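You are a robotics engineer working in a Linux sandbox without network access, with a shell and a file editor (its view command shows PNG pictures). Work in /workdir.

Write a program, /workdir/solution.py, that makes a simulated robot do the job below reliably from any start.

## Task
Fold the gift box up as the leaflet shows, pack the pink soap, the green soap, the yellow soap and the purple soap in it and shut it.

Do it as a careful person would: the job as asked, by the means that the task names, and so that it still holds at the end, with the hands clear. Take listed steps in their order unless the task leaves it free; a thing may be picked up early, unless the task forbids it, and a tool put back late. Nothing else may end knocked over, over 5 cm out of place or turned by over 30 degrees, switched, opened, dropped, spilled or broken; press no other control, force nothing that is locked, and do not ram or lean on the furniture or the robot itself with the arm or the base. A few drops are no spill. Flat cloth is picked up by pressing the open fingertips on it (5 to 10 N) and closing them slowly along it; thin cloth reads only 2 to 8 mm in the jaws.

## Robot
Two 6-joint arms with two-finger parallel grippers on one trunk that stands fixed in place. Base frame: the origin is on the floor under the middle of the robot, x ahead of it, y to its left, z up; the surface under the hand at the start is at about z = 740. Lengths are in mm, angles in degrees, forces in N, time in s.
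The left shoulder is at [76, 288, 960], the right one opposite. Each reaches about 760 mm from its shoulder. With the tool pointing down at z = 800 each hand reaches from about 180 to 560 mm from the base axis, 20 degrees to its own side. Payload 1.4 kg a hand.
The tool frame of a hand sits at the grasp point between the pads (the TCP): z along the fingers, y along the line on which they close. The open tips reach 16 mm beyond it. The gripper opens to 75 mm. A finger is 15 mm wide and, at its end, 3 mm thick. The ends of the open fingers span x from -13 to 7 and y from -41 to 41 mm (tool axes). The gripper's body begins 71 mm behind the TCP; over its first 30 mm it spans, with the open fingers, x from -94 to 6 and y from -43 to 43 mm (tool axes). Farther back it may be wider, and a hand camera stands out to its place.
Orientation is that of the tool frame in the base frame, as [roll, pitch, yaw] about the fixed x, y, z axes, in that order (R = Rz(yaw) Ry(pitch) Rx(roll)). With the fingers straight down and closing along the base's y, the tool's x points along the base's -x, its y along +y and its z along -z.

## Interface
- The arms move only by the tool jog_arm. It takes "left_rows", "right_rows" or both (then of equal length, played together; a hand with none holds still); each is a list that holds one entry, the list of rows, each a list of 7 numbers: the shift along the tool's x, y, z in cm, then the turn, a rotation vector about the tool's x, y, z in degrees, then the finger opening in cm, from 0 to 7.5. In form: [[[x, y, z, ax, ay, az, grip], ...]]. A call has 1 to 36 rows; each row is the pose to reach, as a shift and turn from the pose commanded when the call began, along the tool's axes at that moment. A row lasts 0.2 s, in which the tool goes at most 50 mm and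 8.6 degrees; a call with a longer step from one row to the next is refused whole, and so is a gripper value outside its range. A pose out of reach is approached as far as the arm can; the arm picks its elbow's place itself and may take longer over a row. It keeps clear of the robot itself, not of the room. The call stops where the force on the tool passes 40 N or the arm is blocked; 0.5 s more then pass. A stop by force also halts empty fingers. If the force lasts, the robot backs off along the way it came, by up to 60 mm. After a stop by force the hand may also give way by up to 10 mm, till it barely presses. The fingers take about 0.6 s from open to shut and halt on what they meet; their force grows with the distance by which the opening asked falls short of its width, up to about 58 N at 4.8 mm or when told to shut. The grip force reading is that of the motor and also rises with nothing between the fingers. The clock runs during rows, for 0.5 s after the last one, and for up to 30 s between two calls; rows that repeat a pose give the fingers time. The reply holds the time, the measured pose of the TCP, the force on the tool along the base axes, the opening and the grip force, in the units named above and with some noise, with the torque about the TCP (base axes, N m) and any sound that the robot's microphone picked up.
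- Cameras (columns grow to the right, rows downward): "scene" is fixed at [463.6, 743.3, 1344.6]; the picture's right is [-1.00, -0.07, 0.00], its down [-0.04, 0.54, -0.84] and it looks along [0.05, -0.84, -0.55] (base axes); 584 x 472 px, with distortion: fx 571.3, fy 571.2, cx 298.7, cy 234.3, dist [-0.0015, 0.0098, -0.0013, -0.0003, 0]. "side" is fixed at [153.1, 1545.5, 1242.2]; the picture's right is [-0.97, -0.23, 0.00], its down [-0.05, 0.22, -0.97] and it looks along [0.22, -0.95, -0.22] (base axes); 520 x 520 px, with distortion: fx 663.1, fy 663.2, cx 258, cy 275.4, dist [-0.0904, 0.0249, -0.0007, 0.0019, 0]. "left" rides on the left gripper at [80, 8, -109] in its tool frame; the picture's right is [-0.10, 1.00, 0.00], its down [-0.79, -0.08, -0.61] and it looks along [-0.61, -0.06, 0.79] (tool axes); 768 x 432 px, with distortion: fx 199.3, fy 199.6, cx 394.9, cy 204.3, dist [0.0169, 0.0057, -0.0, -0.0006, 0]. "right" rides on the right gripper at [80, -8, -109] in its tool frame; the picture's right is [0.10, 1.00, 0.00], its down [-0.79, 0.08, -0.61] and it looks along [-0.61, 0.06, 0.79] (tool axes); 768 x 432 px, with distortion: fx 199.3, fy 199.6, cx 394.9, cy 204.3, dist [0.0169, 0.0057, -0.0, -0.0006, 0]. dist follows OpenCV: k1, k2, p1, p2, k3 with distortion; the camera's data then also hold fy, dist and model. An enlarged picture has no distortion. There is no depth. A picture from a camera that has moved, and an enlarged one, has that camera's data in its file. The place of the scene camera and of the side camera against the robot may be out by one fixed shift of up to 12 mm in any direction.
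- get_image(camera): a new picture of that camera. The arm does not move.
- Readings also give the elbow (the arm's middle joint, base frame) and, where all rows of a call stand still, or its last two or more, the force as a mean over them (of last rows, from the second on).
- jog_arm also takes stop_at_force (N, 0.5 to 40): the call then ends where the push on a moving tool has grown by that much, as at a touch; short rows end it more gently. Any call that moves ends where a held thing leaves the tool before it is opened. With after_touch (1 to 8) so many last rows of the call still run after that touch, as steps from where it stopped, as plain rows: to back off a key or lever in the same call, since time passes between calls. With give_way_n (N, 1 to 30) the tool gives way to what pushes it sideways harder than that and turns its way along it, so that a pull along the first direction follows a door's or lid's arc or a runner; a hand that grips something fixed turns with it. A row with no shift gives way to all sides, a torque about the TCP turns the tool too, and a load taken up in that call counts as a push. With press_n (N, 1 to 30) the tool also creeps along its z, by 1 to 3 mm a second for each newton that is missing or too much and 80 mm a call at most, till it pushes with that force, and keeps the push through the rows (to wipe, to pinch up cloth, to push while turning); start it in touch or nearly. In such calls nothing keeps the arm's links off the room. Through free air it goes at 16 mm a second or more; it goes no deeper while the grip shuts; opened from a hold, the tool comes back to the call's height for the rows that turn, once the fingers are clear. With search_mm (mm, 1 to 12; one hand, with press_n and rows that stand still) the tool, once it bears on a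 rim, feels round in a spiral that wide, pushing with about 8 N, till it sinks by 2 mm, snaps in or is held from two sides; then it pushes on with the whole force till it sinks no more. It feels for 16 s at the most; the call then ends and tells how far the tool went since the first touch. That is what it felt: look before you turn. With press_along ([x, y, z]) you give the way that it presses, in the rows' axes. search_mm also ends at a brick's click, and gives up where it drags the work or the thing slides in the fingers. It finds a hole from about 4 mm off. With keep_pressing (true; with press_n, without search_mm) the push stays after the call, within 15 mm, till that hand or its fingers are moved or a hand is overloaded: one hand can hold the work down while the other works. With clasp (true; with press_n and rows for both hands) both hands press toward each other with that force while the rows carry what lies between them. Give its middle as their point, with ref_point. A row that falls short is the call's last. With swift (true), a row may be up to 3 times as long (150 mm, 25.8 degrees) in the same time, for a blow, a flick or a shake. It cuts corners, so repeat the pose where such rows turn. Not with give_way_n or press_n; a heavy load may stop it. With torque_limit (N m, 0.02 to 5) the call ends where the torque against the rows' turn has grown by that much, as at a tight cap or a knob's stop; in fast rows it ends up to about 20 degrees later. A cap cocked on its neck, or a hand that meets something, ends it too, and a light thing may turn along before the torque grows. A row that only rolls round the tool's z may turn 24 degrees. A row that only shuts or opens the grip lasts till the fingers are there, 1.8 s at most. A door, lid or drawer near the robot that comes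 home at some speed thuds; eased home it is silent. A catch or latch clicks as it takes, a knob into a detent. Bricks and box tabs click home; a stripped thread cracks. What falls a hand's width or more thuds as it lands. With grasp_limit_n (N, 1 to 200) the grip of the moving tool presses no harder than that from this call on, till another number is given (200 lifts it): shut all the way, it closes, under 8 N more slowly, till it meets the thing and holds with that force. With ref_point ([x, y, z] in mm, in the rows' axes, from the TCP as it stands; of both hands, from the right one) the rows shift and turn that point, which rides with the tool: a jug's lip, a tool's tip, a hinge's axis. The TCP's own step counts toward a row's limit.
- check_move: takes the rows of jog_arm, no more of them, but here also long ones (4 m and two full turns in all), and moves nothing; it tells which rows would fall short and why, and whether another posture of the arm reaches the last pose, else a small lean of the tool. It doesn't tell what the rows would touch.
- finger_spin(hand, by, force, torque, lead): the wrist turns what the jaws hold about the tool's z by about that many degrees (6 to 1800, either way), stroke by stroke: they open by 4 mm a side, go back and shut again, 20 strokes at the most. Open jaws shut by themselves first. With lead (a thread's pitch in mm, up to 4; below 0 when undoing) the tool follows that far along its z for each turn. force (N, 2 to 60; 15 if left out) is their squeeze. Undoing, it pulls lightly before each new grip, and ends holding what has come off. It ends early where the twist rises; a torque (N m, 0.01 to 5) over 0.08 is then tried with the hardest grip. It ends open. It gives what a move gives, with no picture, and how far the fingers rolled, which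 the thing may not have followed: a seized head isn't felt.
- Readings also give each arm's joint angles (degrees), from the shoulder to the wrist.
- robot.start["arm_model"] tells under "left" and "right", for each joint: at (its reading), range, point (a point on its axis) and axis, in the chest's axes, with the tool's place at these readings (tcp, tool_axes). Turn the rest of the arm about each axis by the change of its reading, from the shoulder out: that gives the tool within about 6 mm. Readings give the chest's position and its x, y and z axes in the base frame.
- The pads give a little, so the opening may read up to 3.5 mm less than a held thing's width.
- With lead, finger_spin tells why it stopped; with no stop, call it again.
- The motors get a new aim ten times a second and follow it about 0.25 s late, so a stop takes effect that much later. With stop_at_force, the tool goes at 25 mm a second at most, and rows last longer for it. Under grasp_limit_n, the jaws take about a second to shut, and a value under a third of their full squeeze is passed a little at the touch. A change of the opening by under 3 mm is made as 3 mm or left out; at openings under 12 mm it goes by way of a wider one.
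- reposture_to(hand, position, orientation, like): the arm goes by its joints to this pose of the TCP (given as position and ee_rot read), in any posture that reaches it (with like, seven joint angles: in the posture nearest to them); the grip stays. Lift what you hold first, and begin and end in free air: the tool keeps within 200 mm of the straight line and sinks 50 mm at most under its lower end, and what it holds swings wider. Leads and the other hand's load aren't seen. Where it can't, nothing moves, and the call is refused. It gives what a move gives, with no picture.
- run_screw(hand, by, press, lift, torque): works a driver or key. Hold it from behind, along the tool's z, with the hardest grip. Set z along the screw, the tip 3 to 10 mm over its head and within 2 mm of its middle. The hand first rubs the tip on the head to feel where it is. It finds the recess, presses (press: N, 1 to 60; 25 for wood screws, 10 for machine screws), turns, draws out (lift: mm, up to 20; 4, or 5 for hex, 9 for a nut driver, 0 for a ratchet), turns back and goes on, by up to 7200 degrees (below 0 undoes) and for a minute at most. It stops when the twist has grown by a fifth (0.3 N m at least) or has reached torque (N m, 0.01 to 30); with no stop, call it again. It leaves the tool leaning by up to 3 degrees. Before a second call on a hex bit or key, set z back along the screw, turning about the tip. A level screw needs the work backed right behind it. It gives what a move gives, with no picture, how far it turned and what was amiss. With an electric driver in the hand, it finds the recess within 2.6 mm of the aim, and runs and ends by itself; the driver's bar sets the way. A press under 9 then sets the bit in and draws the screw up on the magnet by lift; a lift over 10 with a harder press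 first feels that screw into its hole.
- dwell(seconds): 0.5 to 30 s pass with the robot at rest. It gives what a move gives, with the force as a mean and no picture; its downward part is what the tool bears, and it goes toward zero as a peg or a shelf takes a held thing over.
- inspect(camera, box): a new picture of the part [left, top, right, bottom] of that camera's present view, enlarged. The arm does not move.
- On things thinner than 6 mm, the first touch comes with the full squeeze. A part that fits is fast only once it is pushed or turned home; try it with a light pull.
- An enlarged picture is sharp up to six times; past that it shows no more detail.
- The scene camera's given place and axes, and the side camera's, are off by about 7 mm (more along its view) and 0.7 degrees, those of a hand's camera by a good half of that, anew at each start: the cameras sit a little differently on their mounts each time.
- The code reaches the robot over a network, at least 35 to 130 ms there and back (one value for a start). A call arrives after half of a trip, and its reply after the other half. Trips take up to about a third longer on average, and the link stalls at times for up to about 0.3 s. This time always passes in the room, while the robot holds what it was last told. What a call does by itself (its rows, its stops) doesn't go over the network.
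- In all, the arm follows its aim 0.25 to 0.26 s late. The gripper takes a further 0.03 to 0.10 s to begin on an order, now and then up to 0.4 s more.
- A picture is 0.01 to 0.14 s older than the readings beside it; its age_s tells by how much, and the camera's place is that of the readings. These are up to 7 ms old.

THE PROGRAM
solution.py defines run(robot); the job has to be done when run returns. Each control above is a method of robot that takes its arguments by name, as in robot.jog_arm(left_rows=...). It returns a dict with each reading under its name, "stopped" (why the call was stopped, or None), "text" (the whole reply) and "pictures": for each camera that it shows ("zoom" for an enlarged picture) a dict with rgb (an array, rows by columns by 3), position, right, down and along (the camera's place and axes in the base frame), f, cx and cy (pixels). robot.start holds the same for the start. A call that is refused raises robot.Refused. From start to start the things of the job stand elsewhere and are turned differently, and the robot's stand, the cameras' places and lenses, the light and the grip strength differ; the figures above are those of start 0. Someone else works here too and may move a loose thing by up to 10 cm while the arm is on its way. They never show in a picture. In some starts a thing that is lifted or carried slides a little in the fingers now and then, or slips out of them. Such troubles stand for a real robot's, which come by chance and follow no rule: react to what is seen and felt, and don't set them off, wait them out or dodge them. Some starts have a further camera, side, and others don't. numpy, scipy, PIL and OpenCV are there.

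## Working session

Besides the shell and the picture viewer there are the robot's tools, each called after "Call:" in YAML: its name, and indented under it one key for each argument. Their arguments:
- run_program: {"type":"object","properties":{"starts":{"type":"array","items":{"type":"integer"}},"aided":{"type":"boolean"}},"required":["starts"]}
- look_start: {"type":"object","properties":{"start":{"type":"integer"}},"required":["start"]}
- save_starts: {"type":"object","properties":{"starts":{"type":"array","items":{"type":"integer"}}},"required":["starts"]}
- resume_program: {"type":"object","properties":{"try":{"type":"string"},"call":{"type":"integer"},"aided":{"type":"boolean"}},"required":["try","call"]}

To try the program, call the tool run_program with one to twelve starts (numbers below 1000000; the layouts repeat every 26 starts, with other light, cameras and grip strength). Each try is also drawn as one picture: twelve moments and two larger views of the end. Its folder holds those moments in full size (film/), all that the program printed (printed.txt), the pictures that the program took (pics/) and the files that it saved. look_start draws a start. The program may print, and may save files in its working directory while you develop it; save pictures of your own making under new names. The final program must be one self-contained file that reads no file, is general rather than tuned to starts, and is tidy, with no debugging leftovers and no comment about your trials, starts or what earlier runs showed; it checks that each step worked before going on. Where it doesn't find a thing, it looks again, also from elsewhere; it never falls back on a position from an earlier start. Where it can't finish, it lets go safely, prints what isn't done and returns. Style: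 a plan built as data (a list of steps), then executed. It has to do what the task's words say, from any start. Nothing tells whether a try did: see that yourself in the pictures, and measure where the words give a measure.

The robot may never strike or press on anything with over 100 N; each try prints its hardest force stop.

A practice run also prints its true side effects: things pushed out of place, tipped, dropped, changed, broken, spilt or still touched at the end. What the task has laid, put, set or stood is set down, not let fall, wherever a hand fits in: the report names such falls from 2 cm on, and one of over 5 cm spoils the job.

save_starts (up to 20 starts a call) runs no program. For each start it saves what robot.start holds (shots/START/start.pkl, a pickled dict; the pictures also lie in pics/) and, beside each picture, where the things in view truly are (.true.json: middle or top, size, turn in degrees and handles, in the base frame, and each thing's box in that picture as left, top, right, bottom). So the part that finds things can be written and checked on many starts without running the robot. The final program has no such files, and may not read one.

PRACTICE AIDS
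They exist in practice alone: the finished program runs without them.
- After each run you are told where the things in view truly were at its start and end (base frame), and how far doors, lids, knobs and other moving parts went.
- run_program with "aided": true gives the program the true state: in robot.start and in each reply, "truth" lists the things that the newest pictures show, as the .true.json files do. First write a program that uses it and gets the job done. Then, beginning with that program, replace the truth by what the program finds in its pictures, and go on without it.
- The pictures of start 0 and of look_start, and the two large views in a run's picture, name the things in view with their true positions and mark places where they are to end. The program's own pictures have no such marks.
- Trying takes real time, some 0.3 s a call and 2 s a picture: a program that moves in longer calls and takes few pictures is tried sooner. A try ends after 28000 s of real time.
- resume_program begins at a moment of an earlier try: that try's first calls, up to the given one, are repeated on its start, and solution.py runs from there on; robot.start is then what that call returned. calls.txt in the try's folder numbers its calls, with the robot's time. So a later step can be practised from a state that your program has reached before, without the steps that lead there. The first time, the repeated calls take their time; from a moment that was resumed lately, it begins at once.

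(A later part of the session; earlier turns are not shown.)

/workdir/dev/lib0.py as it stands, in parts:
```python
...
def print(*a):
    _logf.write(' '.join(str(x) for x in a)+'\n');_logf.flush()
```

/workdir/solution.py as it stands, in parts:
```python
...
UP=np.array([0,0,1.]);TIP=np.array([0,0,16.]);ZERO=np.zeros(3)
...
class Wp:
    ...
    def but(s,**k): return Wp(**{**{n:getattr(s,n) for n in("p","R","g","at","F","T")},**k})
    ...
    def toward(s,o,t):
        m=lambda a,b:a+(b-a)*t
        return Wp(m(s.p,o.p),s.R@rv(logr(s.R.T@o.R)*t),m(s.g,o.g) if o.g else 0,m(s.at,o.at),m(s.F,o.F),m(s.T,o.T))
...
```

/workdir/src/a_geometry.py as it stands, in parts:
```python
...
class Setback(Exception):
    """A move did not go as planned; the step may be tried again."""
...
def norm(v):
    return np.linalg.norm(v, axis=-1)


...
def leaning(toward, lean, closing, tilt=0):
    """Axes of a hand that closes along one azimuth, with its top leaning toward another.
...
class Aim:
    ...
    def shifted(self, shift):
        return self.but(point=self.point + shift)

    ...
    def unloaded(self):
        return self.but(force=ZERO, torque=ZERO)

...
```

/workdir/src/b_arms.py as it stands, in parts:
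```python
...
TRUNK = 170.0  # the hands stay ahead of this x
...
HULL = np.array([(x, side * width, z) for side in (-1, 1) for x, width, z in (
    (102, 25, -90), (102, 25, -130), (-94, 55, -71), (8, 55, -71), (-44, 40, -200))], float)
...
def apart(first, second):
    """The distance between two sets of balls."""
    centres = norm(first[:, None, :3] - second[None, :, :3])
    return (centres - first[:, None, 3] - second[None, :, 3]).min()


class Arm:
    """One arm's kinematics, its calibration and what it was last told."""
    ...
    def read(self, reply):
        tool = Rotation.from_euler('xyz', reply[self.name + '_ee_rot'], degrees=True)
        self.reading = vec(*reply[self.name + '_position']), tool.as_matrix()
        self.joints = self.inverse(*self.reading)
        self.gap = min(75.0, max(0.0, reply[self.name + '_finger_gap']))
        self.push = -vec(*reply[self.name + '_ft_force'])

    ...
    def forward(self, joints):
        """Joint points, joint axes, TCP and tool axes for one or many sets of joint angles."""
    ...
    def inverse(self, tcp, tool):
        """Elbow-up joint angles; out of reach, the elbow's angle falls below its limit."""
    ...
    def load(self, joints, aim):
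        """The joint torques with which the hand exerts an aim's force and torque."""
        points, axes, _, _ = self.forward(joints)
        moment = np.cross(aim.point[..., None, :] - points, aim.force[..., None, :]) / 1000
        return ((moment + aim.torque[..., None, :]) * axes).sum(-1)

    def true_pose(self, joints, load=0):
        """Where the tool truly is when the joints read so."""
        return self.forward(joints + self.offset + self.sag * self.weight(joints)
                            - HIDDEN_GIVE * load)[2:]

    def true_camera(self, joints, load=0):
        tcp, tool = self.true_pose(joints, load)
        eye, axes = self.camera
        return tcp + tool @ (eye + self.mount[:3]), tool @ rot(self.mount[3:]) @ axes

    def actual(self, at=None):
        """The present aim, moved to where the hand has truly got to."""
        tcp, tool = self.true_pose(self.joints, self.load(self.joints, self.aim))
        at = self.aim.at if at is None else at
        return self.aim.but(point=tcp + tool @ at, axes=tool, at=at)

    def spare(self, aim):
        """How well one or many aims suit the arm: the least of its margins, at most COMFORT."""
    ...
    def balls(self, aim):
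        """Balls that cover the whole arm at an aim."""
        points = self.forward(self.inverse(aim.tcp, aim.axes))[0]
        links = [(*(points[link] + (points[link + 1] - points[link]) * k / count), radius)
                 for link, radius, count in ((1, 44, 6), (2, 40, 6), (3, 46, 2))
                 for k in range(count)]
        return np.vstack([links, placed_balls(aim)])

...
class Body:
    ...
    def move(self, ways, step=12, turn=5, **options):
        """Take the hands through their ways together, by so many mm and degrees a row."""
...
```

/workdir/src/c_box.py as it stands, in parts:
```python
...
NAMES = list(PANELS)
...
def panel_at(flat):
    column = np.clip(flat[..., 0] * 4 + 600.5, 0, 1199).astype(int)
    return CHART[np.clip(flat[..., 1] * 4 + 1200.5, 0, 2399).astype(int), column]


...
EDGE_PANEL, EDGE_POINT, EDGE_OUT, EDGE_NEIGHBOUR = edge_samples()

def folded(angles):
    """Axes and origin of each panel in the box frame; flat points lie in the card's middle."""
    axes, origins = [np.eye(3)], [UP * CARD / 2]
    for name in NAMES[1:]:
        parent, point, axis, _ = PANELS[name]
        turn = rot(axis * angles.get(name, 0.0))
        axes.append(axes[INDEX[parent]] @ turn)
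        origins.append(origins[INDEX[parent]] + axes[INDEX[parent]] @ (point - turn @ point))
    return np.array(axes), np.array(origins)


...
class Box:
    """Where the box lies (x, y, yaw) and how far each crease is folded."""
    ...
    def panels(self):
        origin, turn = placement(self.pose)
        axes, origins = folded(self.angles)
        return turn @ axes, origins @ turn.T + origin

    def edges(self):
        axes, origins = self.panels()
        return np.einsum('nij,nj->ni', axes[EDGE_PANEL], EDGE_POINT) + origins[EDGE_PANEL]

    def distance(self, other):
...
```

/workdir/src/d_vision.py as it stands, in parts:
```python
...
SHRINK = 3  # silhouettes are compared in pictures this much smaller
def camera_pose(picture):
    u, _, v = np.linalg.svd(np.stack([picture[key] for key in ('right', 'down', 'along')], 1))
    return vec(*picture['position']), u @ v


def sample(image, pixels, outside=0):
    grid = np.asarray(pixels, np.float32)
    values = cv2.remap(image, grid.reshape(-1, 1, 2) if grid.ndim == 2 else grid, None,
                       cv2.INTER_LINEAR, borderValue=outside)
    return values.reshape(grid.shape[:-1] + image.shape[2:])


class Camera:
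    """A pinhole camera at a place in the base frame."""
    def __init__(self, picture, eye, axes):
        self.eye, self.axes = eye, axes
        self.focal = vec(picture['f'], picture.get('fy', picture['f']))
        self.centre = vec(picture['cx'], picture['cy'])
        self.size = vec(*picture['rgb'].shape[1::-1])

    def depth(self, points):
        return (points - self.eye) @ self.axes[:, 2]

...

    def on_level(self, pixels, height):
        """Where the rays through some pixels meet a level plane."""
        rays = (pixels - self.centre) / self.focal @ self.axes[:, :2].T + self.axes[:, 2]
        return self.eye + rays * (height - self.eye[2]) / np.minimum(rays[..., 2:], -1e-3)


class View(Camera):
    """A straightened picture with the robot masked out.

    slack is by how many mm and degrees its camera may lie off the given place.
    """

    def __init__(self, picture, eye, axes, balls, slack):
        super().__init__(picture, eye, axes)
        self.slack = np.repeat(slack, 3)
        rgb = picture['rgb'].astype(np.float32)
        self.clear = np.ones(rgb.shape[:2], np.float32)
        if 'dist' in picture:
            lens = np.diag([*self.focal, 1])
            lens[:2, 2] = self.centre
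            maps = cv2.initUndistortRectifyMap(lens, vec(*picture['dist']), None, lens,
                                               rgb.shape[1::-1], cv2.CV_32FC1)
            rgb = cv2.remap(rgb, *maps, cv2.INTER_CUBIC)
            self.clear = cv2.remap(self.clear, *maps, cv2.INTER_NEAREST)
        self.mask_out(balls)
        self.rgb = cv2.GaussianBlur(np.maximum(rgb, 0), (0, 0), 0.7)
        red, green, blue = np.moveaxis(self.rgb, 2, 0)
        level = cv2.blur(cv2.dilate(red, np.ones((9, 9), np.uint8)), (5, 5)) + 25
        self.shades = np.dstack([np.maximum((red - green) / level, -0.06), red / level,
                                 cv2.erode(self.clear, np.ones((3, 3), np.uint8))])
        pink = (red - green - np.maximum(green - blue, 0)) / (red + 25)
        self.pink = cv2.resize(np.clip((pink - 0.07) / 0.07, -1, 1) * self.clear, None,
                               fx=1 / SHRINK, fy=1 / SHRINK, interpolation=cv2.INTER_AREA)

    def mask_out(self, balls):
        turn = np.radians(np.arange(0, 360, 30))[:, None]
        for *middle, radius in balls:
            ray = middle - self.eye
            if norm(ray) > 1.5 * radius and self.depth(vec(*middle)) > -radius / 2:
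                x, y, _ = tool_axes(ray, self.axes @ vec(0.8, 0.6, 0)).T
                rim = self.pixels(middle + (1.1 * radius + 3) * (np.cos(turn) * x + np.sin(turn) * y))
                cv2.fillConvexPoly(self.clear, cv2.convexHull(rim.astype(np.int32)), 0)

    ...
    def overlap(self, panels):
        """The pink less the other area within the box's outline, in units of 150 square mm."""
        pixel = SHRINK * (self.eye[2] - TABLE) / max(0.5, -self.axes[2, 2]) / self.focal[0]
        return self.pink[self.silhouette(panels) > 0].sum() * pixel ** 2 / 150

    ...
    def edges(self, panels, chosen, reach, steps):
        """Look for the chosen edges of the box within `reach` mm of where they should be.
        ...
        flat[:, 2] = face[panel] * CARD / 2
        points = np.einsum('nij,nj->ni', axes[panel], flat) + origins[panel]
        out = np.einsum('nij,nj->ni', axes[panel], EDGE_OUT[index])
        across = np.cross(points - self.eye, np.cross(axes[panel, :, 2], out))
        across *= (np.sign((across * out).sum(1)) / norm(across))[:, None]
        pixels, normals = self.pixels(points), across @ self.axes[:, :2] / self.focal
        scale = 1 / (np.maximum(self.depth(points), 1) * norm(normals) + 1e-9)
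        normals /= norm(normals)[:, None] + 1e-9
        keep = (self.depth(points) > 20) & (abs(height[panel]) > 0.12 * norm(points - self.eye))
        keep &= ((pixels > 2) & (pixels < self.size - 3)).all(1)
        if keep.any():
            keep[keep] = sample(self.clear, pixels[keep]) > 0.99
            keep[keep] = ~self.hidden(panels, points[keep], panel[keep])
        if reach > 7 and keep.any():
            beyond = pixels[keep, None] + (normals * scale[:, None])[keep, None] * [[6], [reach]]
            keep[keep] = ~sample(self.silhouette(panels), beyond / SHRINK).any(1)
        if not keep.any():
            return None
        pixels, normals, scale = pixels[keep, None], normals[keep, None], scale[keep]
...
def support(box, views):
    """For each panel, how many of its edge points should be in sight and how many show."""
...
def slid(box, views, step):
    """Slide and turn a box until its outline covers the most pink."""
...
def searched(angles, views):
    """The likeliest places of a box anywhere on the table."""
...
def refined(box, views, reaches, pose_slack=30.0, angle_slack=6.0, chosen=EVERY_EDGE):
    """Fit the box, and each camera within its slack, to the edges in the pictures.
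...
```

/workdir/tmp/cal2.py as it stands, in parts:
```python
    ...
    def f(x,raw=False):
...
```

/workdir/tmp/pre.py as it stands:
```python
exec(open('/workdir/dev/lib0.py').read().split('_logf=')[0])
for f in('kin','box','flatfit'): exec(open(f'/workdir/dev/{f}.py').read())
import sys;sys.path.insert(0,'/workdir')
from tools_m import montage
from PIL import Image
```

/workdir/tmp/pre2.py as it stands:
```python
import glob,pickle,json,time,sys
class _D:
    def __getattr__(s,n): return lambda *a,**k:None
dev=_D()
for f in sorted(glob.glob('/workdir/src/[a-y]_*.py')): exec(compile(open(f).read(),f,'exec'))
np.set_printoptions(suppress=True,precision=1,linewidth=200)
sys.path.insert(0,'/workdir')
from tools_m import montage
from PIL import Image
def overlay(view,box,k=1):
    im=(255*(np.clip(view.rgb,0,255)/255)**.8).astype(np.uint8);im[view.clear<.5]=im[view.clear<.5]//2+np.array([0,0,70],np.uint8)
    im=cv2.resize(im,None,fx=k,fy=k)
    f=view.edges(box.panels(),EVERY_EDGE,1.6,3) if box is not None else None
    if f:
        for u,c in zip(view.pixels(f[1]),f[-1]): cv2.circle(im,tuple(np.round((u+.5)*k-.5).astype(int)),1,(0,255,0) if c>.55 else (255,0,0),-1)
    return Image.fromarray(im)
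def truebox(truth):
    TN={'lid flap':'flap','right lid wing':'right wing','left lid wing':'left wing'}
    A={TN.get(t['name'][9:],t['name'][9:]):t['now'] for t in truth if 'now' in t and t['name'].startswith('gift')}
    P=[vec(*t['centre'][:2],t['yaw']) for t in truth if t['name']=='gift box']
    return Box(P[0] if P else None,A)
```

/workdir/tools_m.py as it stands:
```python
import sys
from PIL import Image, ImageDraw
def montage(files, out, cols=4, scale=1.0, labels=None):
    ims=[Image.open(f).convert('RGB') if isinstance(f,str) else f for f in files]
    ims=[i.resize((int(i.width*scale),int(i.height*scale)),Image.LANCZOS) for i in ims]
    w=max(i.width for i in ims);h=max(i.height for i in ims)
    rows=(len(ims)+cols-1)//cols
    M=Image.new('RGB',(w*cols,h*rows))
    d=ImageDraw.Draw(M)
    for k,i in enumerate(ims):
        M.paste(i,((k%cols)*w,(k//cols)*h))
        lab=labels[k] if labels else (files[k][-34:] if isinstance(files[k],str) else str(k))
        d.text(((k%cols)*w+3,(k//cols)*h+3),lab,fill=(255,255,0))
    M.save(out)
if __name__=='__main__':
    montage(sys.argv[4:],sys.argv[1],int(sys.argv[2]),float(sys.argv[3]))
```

```bash
cd /workdir; cat tmp/cal2.py; cat tmp/fing.py; cat tmp/map.py; cat runs/059_start22/pics/471_scene.json
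```

```text
exec(open('/workdir/tmp/pre.py').read())
from scipy.optimize import least_squares
res=pickle.load(open('tmp/cal.pkl','rb'))
np.set_printoptions(precision=2)
def grav(h,q):
    P,A,p,R=chain(h,q)
    ms=[(1,(P[1]+P[2])/2,1.2),(2,(P[2]+P[3])/2,0.95),(3,P[3]*.3+P[4]*.7,0.45),(5,p+R@[-44,0,-110],0.9)]
    return np.array([sum(m*9.81*(np.cross(c-P[j],[0,0,-1])@A[j])/1000 for k,c,m in ms if k>=j) for j in range(6)])
for mode in('off','off+flex','off+flex+lash'):
 for run in('015_start22','015_start9'):
  for h in SIDE:
    D=[r for r in res if r[0]==run and r[1]==h]
    Q=[ik(h,np.array(r[2][h+'_position']),rpy(r[2][h+'_ee_rot'])) for r in D];G=[grav(h,q) for q in Q]
    def f(x,raw=False):
        o=[]
        for r,q,g in zip(D,Q,G):
            _,_,p0,R0=chain(h,q);e,Rc,e2,R2=r[3:7]
            dq=x[:6].copy()
            if 'flex' in mode: dq+=x[15:21]*g
            if 'lash' in mode: dq+=x[21:27]*np.tanh(g/0.05)
            _,_,p,R=chain(h,q+dq)
            ec=p+R@(R0.T@(e-p0)+x[6:9]);Rp=R@rot(x[9:12])@R0.T@Rc
            Y=rot([0,0,x[14]]);c=np.array([410,100,0])
            o.append(np.r_[(ec-(c+Y@(e2-c)+[x[12],x[13],0]))/.5,logr(Rp@(Y@R2).T)/.1])
        if raw: return np.array(o)*[.5,.5,.5,.1,.1,.1]
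        return np.r_[np.ravel(o),x[:6]/2,x[6:9]/3,x[9:12]/.4,x[12:14]/.3,x[14]/.3,x[15:21]/.5,x[21:27]/.5]
    s=least_squares(f,np.zeros(27));x=s.x
    print(mode,run[4:],h[0],'rms',f(x,True).std(0),'off',x[:6],'mount',x[6:12],x[15:21] if 'flex' in mode else '',x[21:] if 'lash' in mode else '')
ims=[]
for run in('015_start22',):
    st,out=pickle.load(open(f'runs/{run}/z.pkl','rb'))
    ims+=[Image.fromarray((255*(r['pictures']['zoom']['rgb']/255.)**.6).astype('uint8')) for h,r in out if 'zoom' in r['pictures']]
montage(ims,'tmp/a.png',2,0.8)
exec(open('/workdir/tmp/pre.py').read())
from scipy.optimize import least_squares
np.set_printoptions(precision=2)
M={('22','left'):[-1.11,-5.78,-3.73,.17,-.12,.12],('22','right'):[.84,-.07,-5.25,.13,.09,0],('9','left'):[-2.6,1.65,5.9,-.31,.17,-.02],('9','right'):[-7.7,2.79,4.83,.27,.09,-.13]}
data=[]
for s in('22','9'):
    st,out=pickle.load(open(f'runs/015_start{s}/z.pkl','rb'))
    for h in SIDE:
        e0,R0=cam_pose(st['pictures'][h]);R=rpy(st[h+'_ee_rot']);et=R.T@(e0-st[h+'_position']);Rt=R.T@R0
        print(s,h,et,logr(Rt))
        Z=[r['pictures']['zoom'] for hh,r in out if hh==h and 'zoom' in r['pictures']]
        data.append((s,h,et,Rt,Z))
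def lines(g,gap):
    L=[]
    for s in(-1,1):
        L.append(((6.3,s*(gap/2+g[0]),13),(6.3,s*(gap/2+g[1]),-9),(0,s,0)))
        if gap>10:
            L.append(((4,s*gap/2,16),(-3,s*gap/2,16),(0,-s,0)))
            L.append(((g[2],s*gap/2,11),(g[3],s*gap/2,-6),(0,-s,0)))
        L.append(((g[4],s*(gap/2+.4),g[5]),(g[4],s*(gap/2+1.4),g[5]),(1,0,1)))
    P=[];T=[];O=[]
    for a,b,o in L:
        a,b=np.array(a),np.array(b);n=max(3,int(np.linalg.norm(b-a)/1.5))
        n=14 if abs(a[2]-13)<1e-6 else 6 if abs(a[2]-16)<1e-6 else 12 if abs(a[2]-11)<1e-6 else 3
        for t in np.linspace(0,1,n): P.append(a+(b-a)*t);T.append(unit(b-a));O.append(o)
    return np.array(P),np.array(T),np.array(O,float)
x=np.r_[np.ravel([M[d[:2]] for d in data]),3,7,-10,-24,6,15.7];x0=x.copy()
def pr(x,k,pic,P):
    _,_,et,Rt,_=data[k];m=x[6*k:6*k+6];return project(pic,(P-et-m[:3])@(rot(m[3:])@Rt))
for rg in(25,12,6,3):
    obs=[]
    for k,d in enumerate(data):
        for pic,gap in zip(d[4],(75,0)):
            P,T,O=lines(x[24:],gap);u=pr(x,k,pic,P);tg=pr(x,k,pic,P+T*.1)-u;nr=np.stack([tg[:,1],-tg[:,0]],1);nr/=np.linalg.norm(nr,axis=1)[:,None]
            nr*=np.sign(((pr(x,k,pic,P+O*.1)-u)*nr).sum(1))[:,None]
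            s=np.arange(-rg,rg+.01,.25);S=u[:,None]+nr[:,None]*s[:,None]
            v=map_coordinates(cv2.GaussianBlur(pic['rgb'].astype(np.float32).mean(2),(0,0),1),[S[...,1],S[...,0]],order=1,mode='nearest')
            g=np.gradient(v,axis=1);obs.append((k,pic,gap,u+nr*s[g.argmax(1)][:,None],nr))
    def f(x):
        r=[((pr(x,k,pic,lines(x[24:],gap)[0])-t)*nr).sum(1)/.5 for k,pic,gap,t,nr in obs]
        return np.r_[np.concatenate(r),(x[:24]-x0[:24])/np.tile([1,1,1,.1,.1,.1],4),(x[24:]-x0[24:])/2]
    s=least_squares(f,x,loss='soft_l1',f_scale=rg/3);x=s.x
    print(rg,np.median(abs(s.fun))*.5,x[24:])
print((x-x0)[:24].reshape(4,6))
ims=[]
for k,pic,gap,t,nr in obs[:4]:
    im=pic['rgb'].copy()
    for q in pr(x,k,pic,lines(x[24:],gap)[0]): cv2.circle(im,tuple(np.round(q).astype(int)),1,(0,255,0),-1)
    ims.append(Image.fromarray(im))
montage(ims,'tmp/a.png',2,0.8)
exec(open('/workdir/tmp/pre.py').read())
ims=[]
S=0.28
X,Y=np.meshgrid(np.arange(1000,100,-1/S),np.arange(650,-400,-1/S),indexing='ij')
P=np.stack([X,Y,np.full_like(X,741)],-1)
px=lambda x,y:(int((650-y)*S),int((1000-x)*S))
for s in range(26):
    st=pickle.load(open(f'shots/{s}/start.pkl','rb'))
    out=np.zeros(X.shape+(3,),np.uint8)
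    for cam in('side','right','left','scene'):
        pic=st['pictures'].get(cam)
        if pic is None: continue
        e,R=cam_pose(pic);C=(P-e)@R;u=project(pic,C).astype(np.float32);H,W=pic['rgb'].shape[:2]
        ok=(C[...,2]>0)&(u[...,0]>0)&(u[...,0]<W-1)&(u[...,1]>0)&(u[...,1]<H-1)&(np.hypot(C[...,0],C[...,1])<2.2*C[...,2])
        out[ok]=cv2.remap(pic['rgb'],u[...,0],u[...,1],cv2.INTER_LINEAR)[ok]
    out=(255*(out/255.)**.7).astype(np.uint8)
    for x in(200,400,600,800): cv2.line(out,px(x,650),px(x,-400),(255,255,0),1)
    for y in(-200,0,200,400): cv2.line(out,px(100,y),px(1000,y),(255,255,0) if y else (255,0,0),1)
    cv2.putText(out,str(s),(5,20),0,.7,(255,255,255),2)
    ims.append(out)
ims+=[ims[0]*0]*4
Image.fromarray(np.vstack([np.hstack(ims[i:i+5]) for i in range(0,15,5)])).save('tmp/a.png')
Image.fromarray(np.vstack([np.hstack(ims[i:i+5]) for i in range(15,30,5)])).save('tmp/b.png')
import json,glob
for s in range(26):
    T={}
    for f in glob.glob(f'shots/{s}/pics/*.true.json'):
        for t in json.load(open(f))['things']: T[t['name']]=t
    b=T['gift box'];t=T['soap tray'];R=rot([0,0,t['yaw']])[:2,:2];c=np.array([[a*45,d*140] for a in(-1,1) for d in(-1,1)])@R.T+t['centre'][:2]
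    print(s,b['centre'][:2],b['yaw'],'tray',t['centre'][:2],t['yaw'],'x',c[:,0].min().round(),c[:,0].max().round(),'ymax',c[:,1].max().round(),'at x',c[c[:,1].argmax(),0].round())
{"position": [849.9, -339.0, 1469.7], "right": [0.7959, 0.6054, 0.0], "down": [0.4522, -0.5945, -0.6649], "along": [-0.4025, 0.5292, -0.7469], "f": 514.5, "cx": 298.7, "cy": 234.3, "fy": 514.4, "dist": [-0.0015, 0.0098, -0.0013, -0.0003, 0], "model": "radial", "age_s": 0.086}
```

```bash
cd /workdir; df -h . | tail -1; du -sh runs shots; python3 - <<'E'
import pickle
st=pickle.load(open('shots/0/start.pkl','rb'))
print(st.keys());print(st['text'][:1500]);print({k:(v if k!='rgb' else v.shape) for k,v in st['pictures']['left'].items()})
h=pickle.load(open('runs/059_start22/hist.pkl','rb'));print(h[-1][1]['text'])
for t in h[-1][1]['truth']: print(t)
E
```

```text
/dev/vda        252G  2.1G   80G   3% /
563M	runs
135M	shots
dict_keys(['stopped', 'text', 'clock', 'left_position', 'left_ee_rot', 'left_ft_force', 'left_wrist_torque', 'left_finger_gap', 'left_finger_force', 'left_joint angles', 'left_elbow', 'right_position', 'right_ee_rot', 'right_ft_force', 'right_wrist_torque', 'right_finger_gap', 'right_finger_force', 'right_joint angles', 'right_elbow', 'chest position', 'chest axes', 'pictures', 'arm_model'])
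clock: 0.0
left_position: [325.1, 79.8, 952.3]
left_ee_rot: [179.5, 0.0, -179.9]
left_ft_force: [-0.7, 1.1, 0.3]
left_wrist_torque: [0.03, -0.02, 0.0]
left_finger_gap: 75.1
left_finger_force: 0.1
left_joint angles: [35.6, 24.3, 0.0, 81.3, 74.7, 90.4, 35.7]
left_elbow: [165.0, 225.0, 1201.0]
right_position: [366.6, -254.1, 953.0]
right_ee_rot: [179.8, -0.1, -180.0]
right_ft_force: [0.7, -0.8, -0.2]
right_wrist_torque: [0.0, 0.0, -0.03]
right_finger_gap: 75.1
right_finger_force: 0.0
right_joint angles: [7.3, 18.2, 0.0, 89.6, 72.3, 89.7, 7.3]
right_elbow: [162.1, -287.0, 1211.1]
chest position: [-0.1, -0.2, 959.9]
chest axes: [[1.0, 0.0, 0.0], [0.0, 1.0, 0.0], [0.0, 0.0, 1.0]]
{'position': array([ 245.4,   86.2, 1061.2]), 'right': array([0.0973, 0.9952, 0.0076]), 'down': array([ 0.7873, -0.0816,  0.6111]), 'along': array([ 0.6088, -0.0535, -0.7915]), 'f': 199.3, 'cx': 394.9, 'cy': 204.3, 'fy': 199.6, 'dist': array([ 0.0169,  0.0057, -0.    , -0.0006,  0.    ]), 'model': 'radial', 'age_s': 0.042, 'rgb': (432, 768, 3)}
clock: 735.1
left_position: [422.1, 286.2, 916.8]
left_ee_rot: [-178.7, 12.5, 177.8]
left_ft_force: [3.5, 0.1, -0.7]
left_wrist_torque: [0.01, -0.1, 0.06]
left_finger_gap: 62.0
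left_finger_force: 0.1
left_joint angles: [1.6, 19.0, 0.0, 95.9, 52.6, 88.6, -0.6]
left_elbow: [166.1, 297.0, 1209.9]
right_position: [421.3, 32.4, 839.2]
right_ee_rot: [133.5, 0.7, -179.5]
right_ft_force: [0.3, -0.7, 0.0]
right_wrist_torque: [-0.02, -0.03, 0.0]
right_finger_gap: 0.0
right_finger_force: 46.2
right_joint angles: [27.6, 44.9, 0.0, 89.0, 20.0, 50.1, 36.5]
right_elbow: [243.1, -204.0, 1146.9]
left joints allow a turn about the tool's z of: [120.0, -120.0]
chest position: [-0.0, 0.1, 960.1]
chest axes: [[1.0, 0.0, 0.0], [0.0, 1.0, 0.0], [0.0, 0.0, 1.0]]
{'name': 'gift box', 'centre': [422.0, 143.0, 742.0], 'size': [173.0, 123.0, 3.0], 'yaw': 0.0, 'tilt': 0, 'foot_top_z': [740.0, 743.0]}
{'name': 'soap', 'centre': [499.0, -79.0, 754.0], 'size': [38.0, 38.0, 20.0], 'yaw': 67.0, 'tilt': 0, 'foot_top_z': [744.0, 764.0]}
{'name': 'gift box inside', 'top': [422.0, 145.0, 743.0], 'size': [146.0, 86.0], 'yaw': 0.0}
{'name': 'soap', 'centre': [562.0, -105.0, 754.0], 'size': [38.0, 38.0, 20.0], 'yaw': 107.0, 'tilt': 0, 'foot_top_z': [744.0, 764.0]}
{'name': 'soap', 'centre': [624.0, -131.0, 754.0], 'size': [38.0, 38.0, 20.0], 'yaw': 147.0, 'tilt': 0, 'foot_top_z': [744.0, 764.0]}
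{'name': 'soap', 'centre': [687.0, -157.0, 754.0], 'size': [38.0, 38.0, 20.0], 'yaw': -173.0, 'tilt': 0, 'foot_top_z': [744.0, 764.0]}
{'name': 'gift box wall top', 'centre': [422.0, 84.0, 790.0], 'moves': 'turns', 'axis': [-1.0, 0.0, 0.0], 'pivot': [422.0, 81.0, 789.0], 'now': 87.2, 'shut_open': [90.0, 0.0]}
{'name': 'gift box front wall', 'centre': [422.0, 81.0, 766.0], 'moves': 'turns', 'axis': [-1.0, 0.0, 0.0], 'pivot': [422.0, 81.0, 741.0], 'now': 89.4, 'shut_open': [90.0, 0.0]}
{'name': 'gift box inner wall', 'centre': [422.0, 88.0, 766.0], 'handles': [[422.0, 89.0, 751.0]], 'moves': 'turns', 'axis': [-1.0, 0.0, 0.0], 'pivot': [422.0, 88.0, 790.0], 'now': 91.9, 'shut_open': [90.0, 0.0]}
{'name': 'gift box lid flap', 'centre': [422.0, 92.0, 765.0], 'handles': [[422.0, 92.0, 753.0]], 'moves': 'turns', 'axis': [1.0, 0.0, 0.0], 'pivot': [422.0, 93.0, 785.0], 'now': 85.4, 'shut_open': [90.0, 0.0]}
{'name': 'gift box right front ear', 'centre': [479.0, 84.0, 766.0], 'handles': [[456.0, 84.0, 762.0]], 'moves': 'turns', 'axis': [-0.01, 0.0, -1.0], 'pivot': [508.0, 84.0, 766.0], 'now': 89.6, 'shut_open': [90.0, 0.0]}
{'name': 'gift box left front ear', 'centre': [364.0, 85.0, 766.0], 'handles': [[387.0, 84.0, 756.0]], 'moves': 'turns', 'axis': [-0.01, 0.0, 1.0], 'pivot': [335.0, 85.0, 766.0], 'now': 89.6, 'shut_open': [90.0, 0.0]}
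{'name': 'gift box lid', 'centre': [422.0, 149.0, 787.0], 'moves': 'turns', 'axis': [1.0, 0.0, 0.0], 'pivot': [422.0, 206.0, 789.0], 'now': 94.4, 'shut_open': [90.0, 0.0]}
{'name': 'gift box right lid wing', 'centre': [503.0, 147.0, 769.0], 'handles': [[502.0, 136.0, 755.0]], 'moves': 'turns', 'axis': [0.0, 1.0, 0.04], 'pivot': [504.0, 149.0, 787.0], 'now': 92.3, 'shut_open': [90.0, 0.0]}
{'name': 'gift box left lid wing', 'centre': [341.0, 148.0, 769.0], 'handles': [[342.0, 137.0, 755.0]], 'moves': 'turns', 'axis': [0.0, -1.0, -0.04], 'pivot': [340.0, 150.0, 787.0], 'now': 93.5, 'shut_open': [90.0, 0.0]}
{'name': 'gift box right side', 'centre': [508.0, 143.0, 766.0], 'moves': 'turns', 'axis': [0.0, -1.0, 0.0], 'pivot': [508.0, 143.0, 742.0], 'now': 89.6, 'shut_open': [90.0, 0.0]}
```

```bash
cd /workdir
python3 - <<'E'
import re
p='src/d_vision.py';s=open(p).read()
a=s.index('class View(Camera):');b=s.index('    def mask_out')
s=s[:a]+'''class View(Camera):
    """An enlarged picture with the robot masked out.

    slack is by how many mm and degrees its camera may lie off the given place.
    """

    def __init__(self, picture, eye, axes, balls, slack):
        super().__init__(picture, eye, axes)
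        self.slack = np.repeat(slack, 3)
        self.rgb = cv2.GaussianBlur(picture['rgb'].astype(np.float32), (0, 0), 0.7)
        self.clear = (picture['rgb'].max(2) > 0).astype(np.float32)
        self.mask_out(balls)
        red, green, blue = np.moveaxis(self.rgb, 2, 0)
        level = cv2.blur(cv2.dilate(red, np.ones((9, 9), np.uint8)), (5, 5)) + 25
        self.shades = np.dstack([np.maximum((red - green) / level, -0.06), red / level,
                                 cv2.erode(self.clear, np.ones((3, 3), np.uint8))])
        pink = (red - green - np.maximum(green - blue, 0)) / (red + 25)
        self.pink = cv2.resize(np.clip((pink - 0.06) / 0.06, -1, 1) * self.clear, None,
                               fx=1 / SHRINK, fy=1 / SHRINK, interpolation=cv2.INTER_AREA)

'''+s[b:]
s=s.replace("        self.focal = vec(picture['f'], picture.get('fy', picture['f']))\n","        self.focal = picture['f']\n").replace("self.focal[0]","self.focal")
s=s.replace('''    def on_level(self''','''    def covers(self, points):
        pixels = self.pixels(points)
        return (self.depth(points) > 20) & ((pixels > 2) & (pixels < self.size - 3)).all(-1)

    def on_level(self''')
s=s.replace('''        keep = (self.depth(points) > 20) & (abs(height[panel]) > 0.12 * norm(points - self.eye))
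        keep &= ((pixels > 2) & (pixels < self.size - 3)).all(1)
''','''        keep = self.covers(points) & (abs(height[panel]) > 0.12 * norm(points - self.eye))
''')
open(p,'w').write(s)
p='src/b_arms.py';s=open(p).read()
s=s.replace('''    def true_camera(self, joints, load=0):
        tcp, tool = self.true_pose(joints, load)
''','''    def joints_behind(self, picture):
        """What the joints read when the hand's camera took a picture."""
        eye, axes = camera_pose(picture)
        tool = axes @ self.camera[1].T
        return self.inverse(eye - tool @ self.camera[0], tool)

    def true_camera(self, joints):
        tcp, tool = self.true_pose(joints, self.load(joints, self.aim))
''')
s=s.replace('''        points = self.forward(self.inverse(aim.tcp, aim.axes))[0]
''','''        points, axes, _, _ = self.forward(self.inverse(aim.tcp, aim.axes))
''')
open(p,'w').write(s)
p='src/c_box.py';s=open(p).read()
s=s.replace('''def folded(angles):''','''def face_samples(spacing=14):
    """Points all over the blank and their panels."""
    flat = np.array([(x, y, 0.0) for x in range(-133, 134, spacing)
                     for y in range(-160, 262, spacing)])
    panel = panel_at(flat)
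    return panel[panel >= 0], flat[panel >= 0]


FACE_PANEL, FACE_POINT = face_samples()


def folded(angles):''')
s=s.replace('''    def edges(self):
        axes, origins = self.panels()
        return np.einsum('nij,nj->ni', axes[EDGE_PANEL], EDGE_POINT) + origins[EDGE_PANEL]
''','''    def points(self):
        """Points along all edges and over all faces."""
        axes, origins = self.panels()
        panel, flat = np.r_[EDGE_PANEL[::3], FACE_PANEL], np.r_[EDGE_POINT[::3], FACE_POINT]
        return np.einsum('nij,nj->ni', axes[panel], flat) + origins[panel]
''')
open(p,'w').write(s)
E
cat > src/e_table.py <<'E'


# ---------------------------------------------------------------- the table

CELL = 6.0
MAP_CORNER = vec(100, -560, TABLE)
MAP = MAP_CORNER + CELL * np.dstack([*np.mgrid[:150, :220], np.zeros((150, 220))])


def cell_of(points):
    """Indices of the map's cells, and of their layers if heights are given."""
    count = points.shape[-1]
    index = np.rint((points - MAP_CORNER[:count]) / CELL).astype(int)
    return tuple(np.moveaxis(np.clip(index, 0, [149, 219, 69][:count]), -1, 0))


class Table:
    """Where the mat is bare, where it ends and how high other things on it may stand."""

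    def __init__(self, views, box):
        seen, green, bright = np.zeros((3, *MAP.shape[:2]))
        for view in views:
            pixels = view.pixels(MAP)
            shown = view.covers(MAP) & (sample(view.clear, pixels) > 0.99)
            shown &= view.eye[2] - TABLE > 0.35 * norm(MAP - view.eye)
            red, middle, blue = np.moveaxis(sample(view.rgb, pixels), 2, 0)
            mat = shown & (middle > 1.2 * red + 2) & (middle > blue)
            if mat.any():
                seen += shown
                green += mat
                bright += shown & (red > 1.15 * np.median(middle[mat]))
        under = np.zeros(seen.shape, bool)
        under[cell_of(box.points()[:, :2])] = True
        under = ndimage.binary_dilation(under, iterations=3)
        bare = ndimage.binary_opening(green > 0.3 * seen)
        patches, _ = ndimage.label(bare | under)
        bare &= patches == np.median(patches[under])
        top = np.zeros(seen.shape, np.uint8)
        cv2.fillConvexPoly(top, cv2.convexHull(cv2.findNonZero(bare.astype(np.uint8))), 1)
        self.inland = CELL * (ndimage.distance_transform_edt(top)
                              - ndimage.distance_transform_edt(1 - top)) + 12
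        before = (np.cumsum(top, axis=0) < 3) & top.any(0) & (MAP[..., 0] > TRUNK - 20)
        taken = ndimage.binary_opening(~(bare | under | before), border_value=1)
        tall = ndimage.binary_closing(taken & (bright > 0.4 * seen), iterations=2)
        self.height = taken * (24 + 2 * CELL * ndimage.distance_transform_edt(tall))
        self.room = CELL * ndimage.distance_transform_edt(
            CELL * np.arange(70) >= self.height[..., None]).astype(np.float32)

    def footing(self, points):
        """How far some points lie within the table's edge."""
        return self.inland[cell_of(points[..., :2])]

    def clearance(self, points, radius=0):
        """How far some balls stay from everything on the table but the box."""
        return self.room[cell_of(points)] - radius
E
cat > src/f_work.py <<'E'


# ---------------------------------------------------------------- looking and getting about

FLAT = dict.fromkeys(NAMES, 0.0)
PARKED = vec(-22, 8, 92, 68, 90, 0)  # joint angles, but for the roll
COARSE, FINE = (30, 20, 12, 8, 5, 3, 2), (8, 5, 3, 2)  # how far off edges are sought, in turn
ROUGH, CALIBRATED = (12, 3.0), (1.5, 0.2)  # the slack of a hand's camera


class Workplace(Body):
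    """The robot, with what it knows of the box and the table."""

    def __init__(self, robot):
        super().__init__(robot)
        pictures = robot.start['pictures']
        self.lenses = {name: {**picture, 'rgb': picture['rgb'][..., :0]}
                       for name, picture in pictures.items()}
        self.scene = (*camera_pose(pictures['scene']), (7, 0.7))
        self.hand_slack = ROUGH
        self.box = self.table = None

    def view(self, arm=None, points=None):
        """A picture from an arm's or the scene camera, framing some points if it sees them."""
        name = arm.name if arm else 'scene'
        place = arm.true_camera(arm.joints) if arm else self.scene[:2]
        camera = Camera(self.lenses[name], *place)
        low, high = ZERO[:2], camera.size
        if points is not None:
            pixels = camera.pixels(points[camera.covers(points)])
            if len(pixels) < 0.15 * len(points):
                return None
            margin = 15 + 0.15 * np.ptp(pixels, axis=0).max()
            low, high = np.maximum(pixels.min(0) - margin, 0), np.minimum(pixels.max(0) + margin, high)
        reply = self.robot.inspect(camera=name, box=[int(edge) for edge in (*low, *high)])
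        picture = reply['pictures']['zoom']
        balls = np.vstack([each.balls(each.actual().but(gap=each.gap)) for each in self.arms])
        if arm:
            place = arm.true_camera(arm.joints_behind(picture))
        view = View(picture, *place, balls, self.hand_slack if arm else self.scene[2])
        dev.view(self, view, name, picture, balls)  #D
        return view

    def views(self, points=None):
        return [view for arm in (None, *self.arms) if (view := self.view(arm, points))]

    def pose_of(self, arm, joints, gap):
        return Aim(*arm.forward(joints)[2:], gap, ZERO)

    def clearance(self, arm, aim, with_box=True):
        """How far a hand at an aim stays from the other arm, the box and the things around."""
        other, balls = self.other(arm), arm.balls(aim)
        gaps = [apart(balls, other.balls(other.aim)), 2 * arm.spare(aim) + 8]
        if self.table:
            gaps.append(self.table.clearance(balls[:, :3], balls[:, 3]).min())
        if self.box and with_box:
            gaps.append(apart(balls, np.pad(self.box.points(), ((0, 0), (0, 1)))))
        return min(gaps)

    def arc(self, arm, goal, height):
        """A way to a goal: up to a height, across by the joints and down."""
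        def lifted(aim):
            for rise in np.arange(TABLE + height - aim.point[2], 0, -10):
                if arm.spare(aim.shifted(UP * rise)) > 2:
                    return aim.shifted(UP * rise)
            return aim

        ends = [lifted(aim) for aim in (arm.aim.unloaded(), goal)]
        first, last = (arm.inverse(aim.tcp, aim.axes) for aim in ends)
        across = []
        for joints in np.linspace(first, last, 3 + int(abs(last - first).max() / 12))[1:-1]:
            while arm.forward(joints)[2][2] < TABLE + height + TIP[2]:
                joints[1] -= 1
            aim = self.pose_of(arm, joints, goal.gap)
            across.append(aim.shifted(X * max(0, TRUNK + 6 - aim.tcp[0] - (HULL @ aim.axes[0]).min())))
        return [ends[0], *across, ends[1], goal]

    def travel(self, arm, goal):
        """Take a hand through free air to a goal, clear of everything."""
        def clearance(way):
            halves = [start.toward(end, 0.5) for start, end in zip(way[:-2], way[1:-1])]
            return min(self.clearance(arm, aim) for aim in way[1:-2] + halves)

        options = []
        for height in (60, 100, 150, 200, 250):
            way = self.arc(arm, goal, height)
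            options.append((clearance(way), way))
            if options[-1][0] > 25:
                break
        room, way = max(options, key=lambda option: option[0])
        if room < 0:
            raise Setback(f'the {arm.name} hand has no free way')
        self.move({arm: way + [goal]}, step=40, turn=7.5)

    def parking(self, arm):
        """A pose out of the way from which a hand's camera overlooks the work."""
        joints = PARKED + vec(0 if arm.side < 0 else 14, 0, 0, 0, 0, -60)
        return self.pose_of(arm, joints, 75)

    def park(self, *arms):
        for arm in arms:
            if norm(arm.aim.tcp - self.parking(arm).tcp) > 5:
                self.travel(arm, self.parking(arm))

    def viewpoints(self, arm, count):
        """Unlike poses from which a hand's camera sees most of the box, in a short round."""
        points, poses = self.box.points(), []
        random = np.random.default_rng(count)
        for values in random.uniform([280, -150, 805, 0, 0, 0], [560, 400, 880, 360, 35, 360],
                                     (1500, 6)):
            aim = Aim(values[:3], leaning(*values[3:]), 75)
            joints = arm.inverse(aim.tcp, aim.axes)
            camera = Camera(self.lenses[arm.name], *arm.true_camera(joints))
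            if (arm.spare(aim) > 8 and norm(camera.eye - points.mean(0)) < 400
                    and camera.covers(points).mean() > 0.8 and self.clearance(arm, aim) > 40):
                poses.append(joints)
        chosen = [arm.joints]
        for _ in range(min(count, len(poses))):
            distances = norm((np.array(poses)[:, None] - chosen) * [2, 1.5, 1.5, 1.5, 1.5, 0.5])
            chosen.append(poses.pop(distances.min(1).argmax()))
        here, aims = chosen.pop(0), []
        while chosen:
            here = chosen.pop(abs(np.array(chosen) - here).max(1).argmin())
            aims.append(self.pose_of(arm, here, 75))
        return aims

    def survey(self):
        """Find the flat blank and chart the table around it."""
        views = self.views()
        box, _ = refined(searched(FLAT, views)[0], views, COARSE, angle_slack=0.01)
        due, shown = support(box, views)
        dev.log('survey', box.pose, due.sum(), shown.sum())  #D
        if shown.sum() < max(100, 0.5 * due.sum()):
            raise Setback('the blank is not in sight')
        self.box, self.table = Box(box.pose, FLAT), Table(views, box)

    def sightings(self, arm):
        """Look at the blank from many sides; each view gives the camera's place against it."""
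        found, lags = [], []
        for aim in self.viewpoints(arm, 10):
            try:
                self.travel(arm, aim)
            except Setback:
                continue
            lags.append((arm.inverse(*arm.command) - arm.joints) * arm.heading)
            view = self.view(arm)
            box, information = refined(slid(self.box, [view], 24), [view], COARSE, angle_slack=0.01)
            due, shown = support(box, [view])
            dev.log('sighting', arm.name, box.pose, due.sum(), shown.sum(), arm.joints, lags[-1])  #D
            if shown.sum() > max(80, 0.5 * due.sum()):
                found.append(Sighting(arm, arm.joints, view, box, information))
        self.park(arm)
        return found
E
cat > dev/head.py <<'E'
import pickle, time as _time, zlib, base64, builtins
class Dev:
    def __init__(s): s.f=open('log.txt','w');s.truth={};s.n=0;s.hist=[];s.clock=0;s.t0=_time.time();s.A={};s.P=None;s.soaps=[]
    def log(s,*a):
        import numpy as np
        with np.printoptions(suppress=True,precision=1,linewidth=250):
            s.f.write('%4.0f '%s.clock+' '.join('%.1f'%x if isinstance(x,float) else str(x) for x in a)+'\n');s.f.flush()
    def take(s,truth):
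        import numpy as np
        TN={'lid flap':'flap','right lid wing':'right wing','left lid wing':'left wing'}
        for t in truth or []:
            if 'now' in t and t['name'].startswith('gift'): s.A[TN.get(t['name'][9:],t['name'][9:])]=t['now']
            if t['name']=='gift box': s.P=np.array([*t['centre'][:2],t['yaw']]);s.tilt=t['tilt']
        if truth: s.truth=truth
    def reply(s,body,r):
        s.clock=r['clock'];s.take(r.get('truth'))
        for ln in r['text'].split('\n'):
            if not ln.startswith(('clock','left_','right_','chest','left joints','right joints','truth')): s.log('TEXT',ln)
        with open('hist.pkl','ab') as f: pickle.dump(dict(r={k:v for k,v in r.items() if k!='pictures'},arms=[dict(command=a.command,joints=a.joints,heading=a.heading,trim=a.trim,aim=dict(a.aim.__dict__),actual=dict(a.actual().__dict__)) for a in body.arms]),f)
    def view(s,job,view,name,pic,balls):
        import cv2
        s.n+=1;view.number=s.n
        pickle.dump(dict(name=name,pic={**pic,'rgb':cv2.imencode('.jpg',pic['rgb'],[cv2.IMWRITE_JPEG_QUALITY,98,cv2.IMWRITE_JPEG_SAMPLING_FACTOR,0x111111])[1]},eye=view.eye,axes=view.axes,balls=balls,slack=view.slack[[0,3]],clock=s.clock,joints=[a.joints for a in job.arms]),open('v%03d.pkl'%s.n,'wb'))
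dev=Dev()
E
cat > build.py <<'E'
#!/usr/bin/env python3
"""build.py final | build.py [-x dev/exp.py] [run mark]"""
import sys,glob,re,pickle,zlib,base64
a=sys.argv[1:];src=''.join(open(f).read() for f in sorted(glob.glob('/workdir/src/*.py')))
if a==['final']:
    out=''.join(l for l in src.splitlines(True) if not l.rstrip().endswith('#D'))
else:
    exp=''
    if a[:1]==['-x']: exp=open(a[1]).read();a=a[2:]
    res='RES=None\n'
    if a:
        d=glob.glob('/workdir/runs/'+a[0]+'*')[0];raw=open(f'{d}/mark_{a[1]}.pkl','rb').read();clock=pickle.loads(zlib.decompress(raw))['clock']
        res='RES=%r\n'%base64.b85encode(raw);print(d,[l.strip() for l in open(d+'/calls.txt') if abs(float(l.split()[1])-clock)<.25])
    out=open('/workdir/dev/head.py').read()+res+src+open('/workdir/dev/tail.py').read()+exp
open('/workdir/solution.py','w').write(out)
E
chmod +x build.py; : > dev/tail.py
cat > tmp/t.py <<'E'
exec(open('/workdir/tmp/pre2.py').read())
for s in range(26):
    st=pickle.load(open(f'shots/{s}/start.pkl','rb'));arms=[Arm(h,st) for h in('left','right')]
    print(s,[abs(a.joints-np.delete(st[a.name+'_joint angles'],2)).max().round(2) for a in arms],st['left_position'],st['right_position'])
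class R: start=st
w=Workplace(R)
for a in w.arms: p=w.parking(a);print(p.tcp,p.axes,a.true_camera(a.inverse(p.tcp,p.axes)),a.spare(p))
E
python3 tmp/t.py
```

```text
0 [np.float64(0.03), np.float64(0.09)] [325.1, 79.8, 952.3] [366.6, -254.1, 953.0]
1 [np.float64(0.03), np.float64(0.12)] [286.2, 171.6, 1011.5] [279.8, -439.3, 1002.2]
2 [np.float64(0.12), np.float64(0.06)] [322.6, 84.7, 952.8] [283.4, -175.7, 1017.3]
3 [np.float64(0.08), np.float64(0.11)] [360.1, 163.5, 953.4] [305.1, -134.3, 993.2]
4 [np.float64(0.09), np.float64(0.07)] [354.4, 173.7, 952.7] [312.8, -115.5, 953.0]
5 [np.float64(0.05), np.float64(0.07)] [306.6, 134.1, 953.4] [303.8, -137.3, 1013.5]
6 [np.float64(0.05), np.float64(0.07)] [322.6, 91.2, 952.5] [337.4, -279.4, 953.1]
7 [np.float64(0.07), np.float64(0.1)] [316.6, 102.8, 979.8] [333.0, -207.2, 951.8]
8 [np.float64(0.06), np.float64(0.03)] [272.9, 26.2, 953.0] [377.1, -270.4, 951.4]
9 [np.float64(0.08), np.float64(0.04)] [270.9, 35.6, 978.4] [304.0, -251.5, 953.4]
10 [np.float64(0.08), np.float64(0.05)] [266.5, 55.3, 1004.0] [214.3, -509.0, 1023.6]
11 [np.float64(0.05), np.float64(0.09)] [305.4, 136.5, 984.4] [257.0, -471.0, 980.2]
12 [np.float64(0.05), np.float64(0.14)] [295.3, 159.5, 993.8] [353.7, -485.5, 951.9]
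13 [np.float64(0.14), np.float64(0.06)] [269.7, 38.2, 953.7] [313.1, -240.5, 953.2]
14 [np.float64(0.05), np.float64(0.12)] [308.1, 126.2, 953.2] [270.0, -451.0, 998.0]
15 [np.float64(0.02), np.float64(0.04)] [317.2, 92.9, 952.9] [324.1, -224.8, 1001.8]
16 [np.float64(0.06), np.float64(0.06)] [310.1, 127.0, 951.7] [373.6, -187.5, 950.9]
17 [np.float64(0.05), np.float64(0.1)] [326.6, 223.4, 952.8] [276.5, -440.5, 1007.0]
18 [np.float64(0.1), np.float64(0.05)] [287.5, 169.6, 1009.0] [352.2, -494.9, 949.9]
19 [np.float64(0.08), np.float64(0.12)] [269.3, 49.7, 954.2] [326.6, -221.4, 997.7]
20 [np.float64(0.06), np.float64(0.08)] [273.3, 11.1, 953.9] [212.3, -509.9, 1011.1]
21 [np.float64(0.06), np.float64(0.06)] [267.1, 54.2, 953.4] [317.4, -233.8, 952.2]
22 [np.float64(0.05), np.float64(0.04)] [353.7, 178.7, 952.8] [357.2, -167.7, 951.6]
23 [np.float64(0.1), np.float64(0.03)] [320.7, 89.1, 953.7] [280.7, -571.1, 953.1]
24 [np.float64(0.1), np.float64(0.07)] [316.5, 106.2, 953.5] [348.6, -187.9, 951.6]
25 [np.float64(0.03), np.float64(0.14)] [267.6, 60.5, 1003.1] [329.2, -217.5, 989.6]
[358.  461.7 998.3] [[-0.8  0.6  0.2]
 [ 0.6  0.8  0.1]
 [-0.1  0.2 -1. ]] (array([ 279.7,  509. , 1100. ]), array([[ 0.7,  0.4,  0.6],
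       [ 0.7, -0.6, -0.4],
       [ 0.2,  0.7, -0.7]])) 12.0
[ 388.2 -384.8  998.3] [[-0.6 -0.8  0.2]
 [-0.8  0.6 -0. ]
 [-0.1 -0.2 -1. ]] (array([ 323.6, -449.8, 1100. ]), array([[-0.8,  0.3,  0.5],
       [ 0.5,  0.7,  0.5],
       [-0.2,  0.7, -0.7]])) 12.0
```

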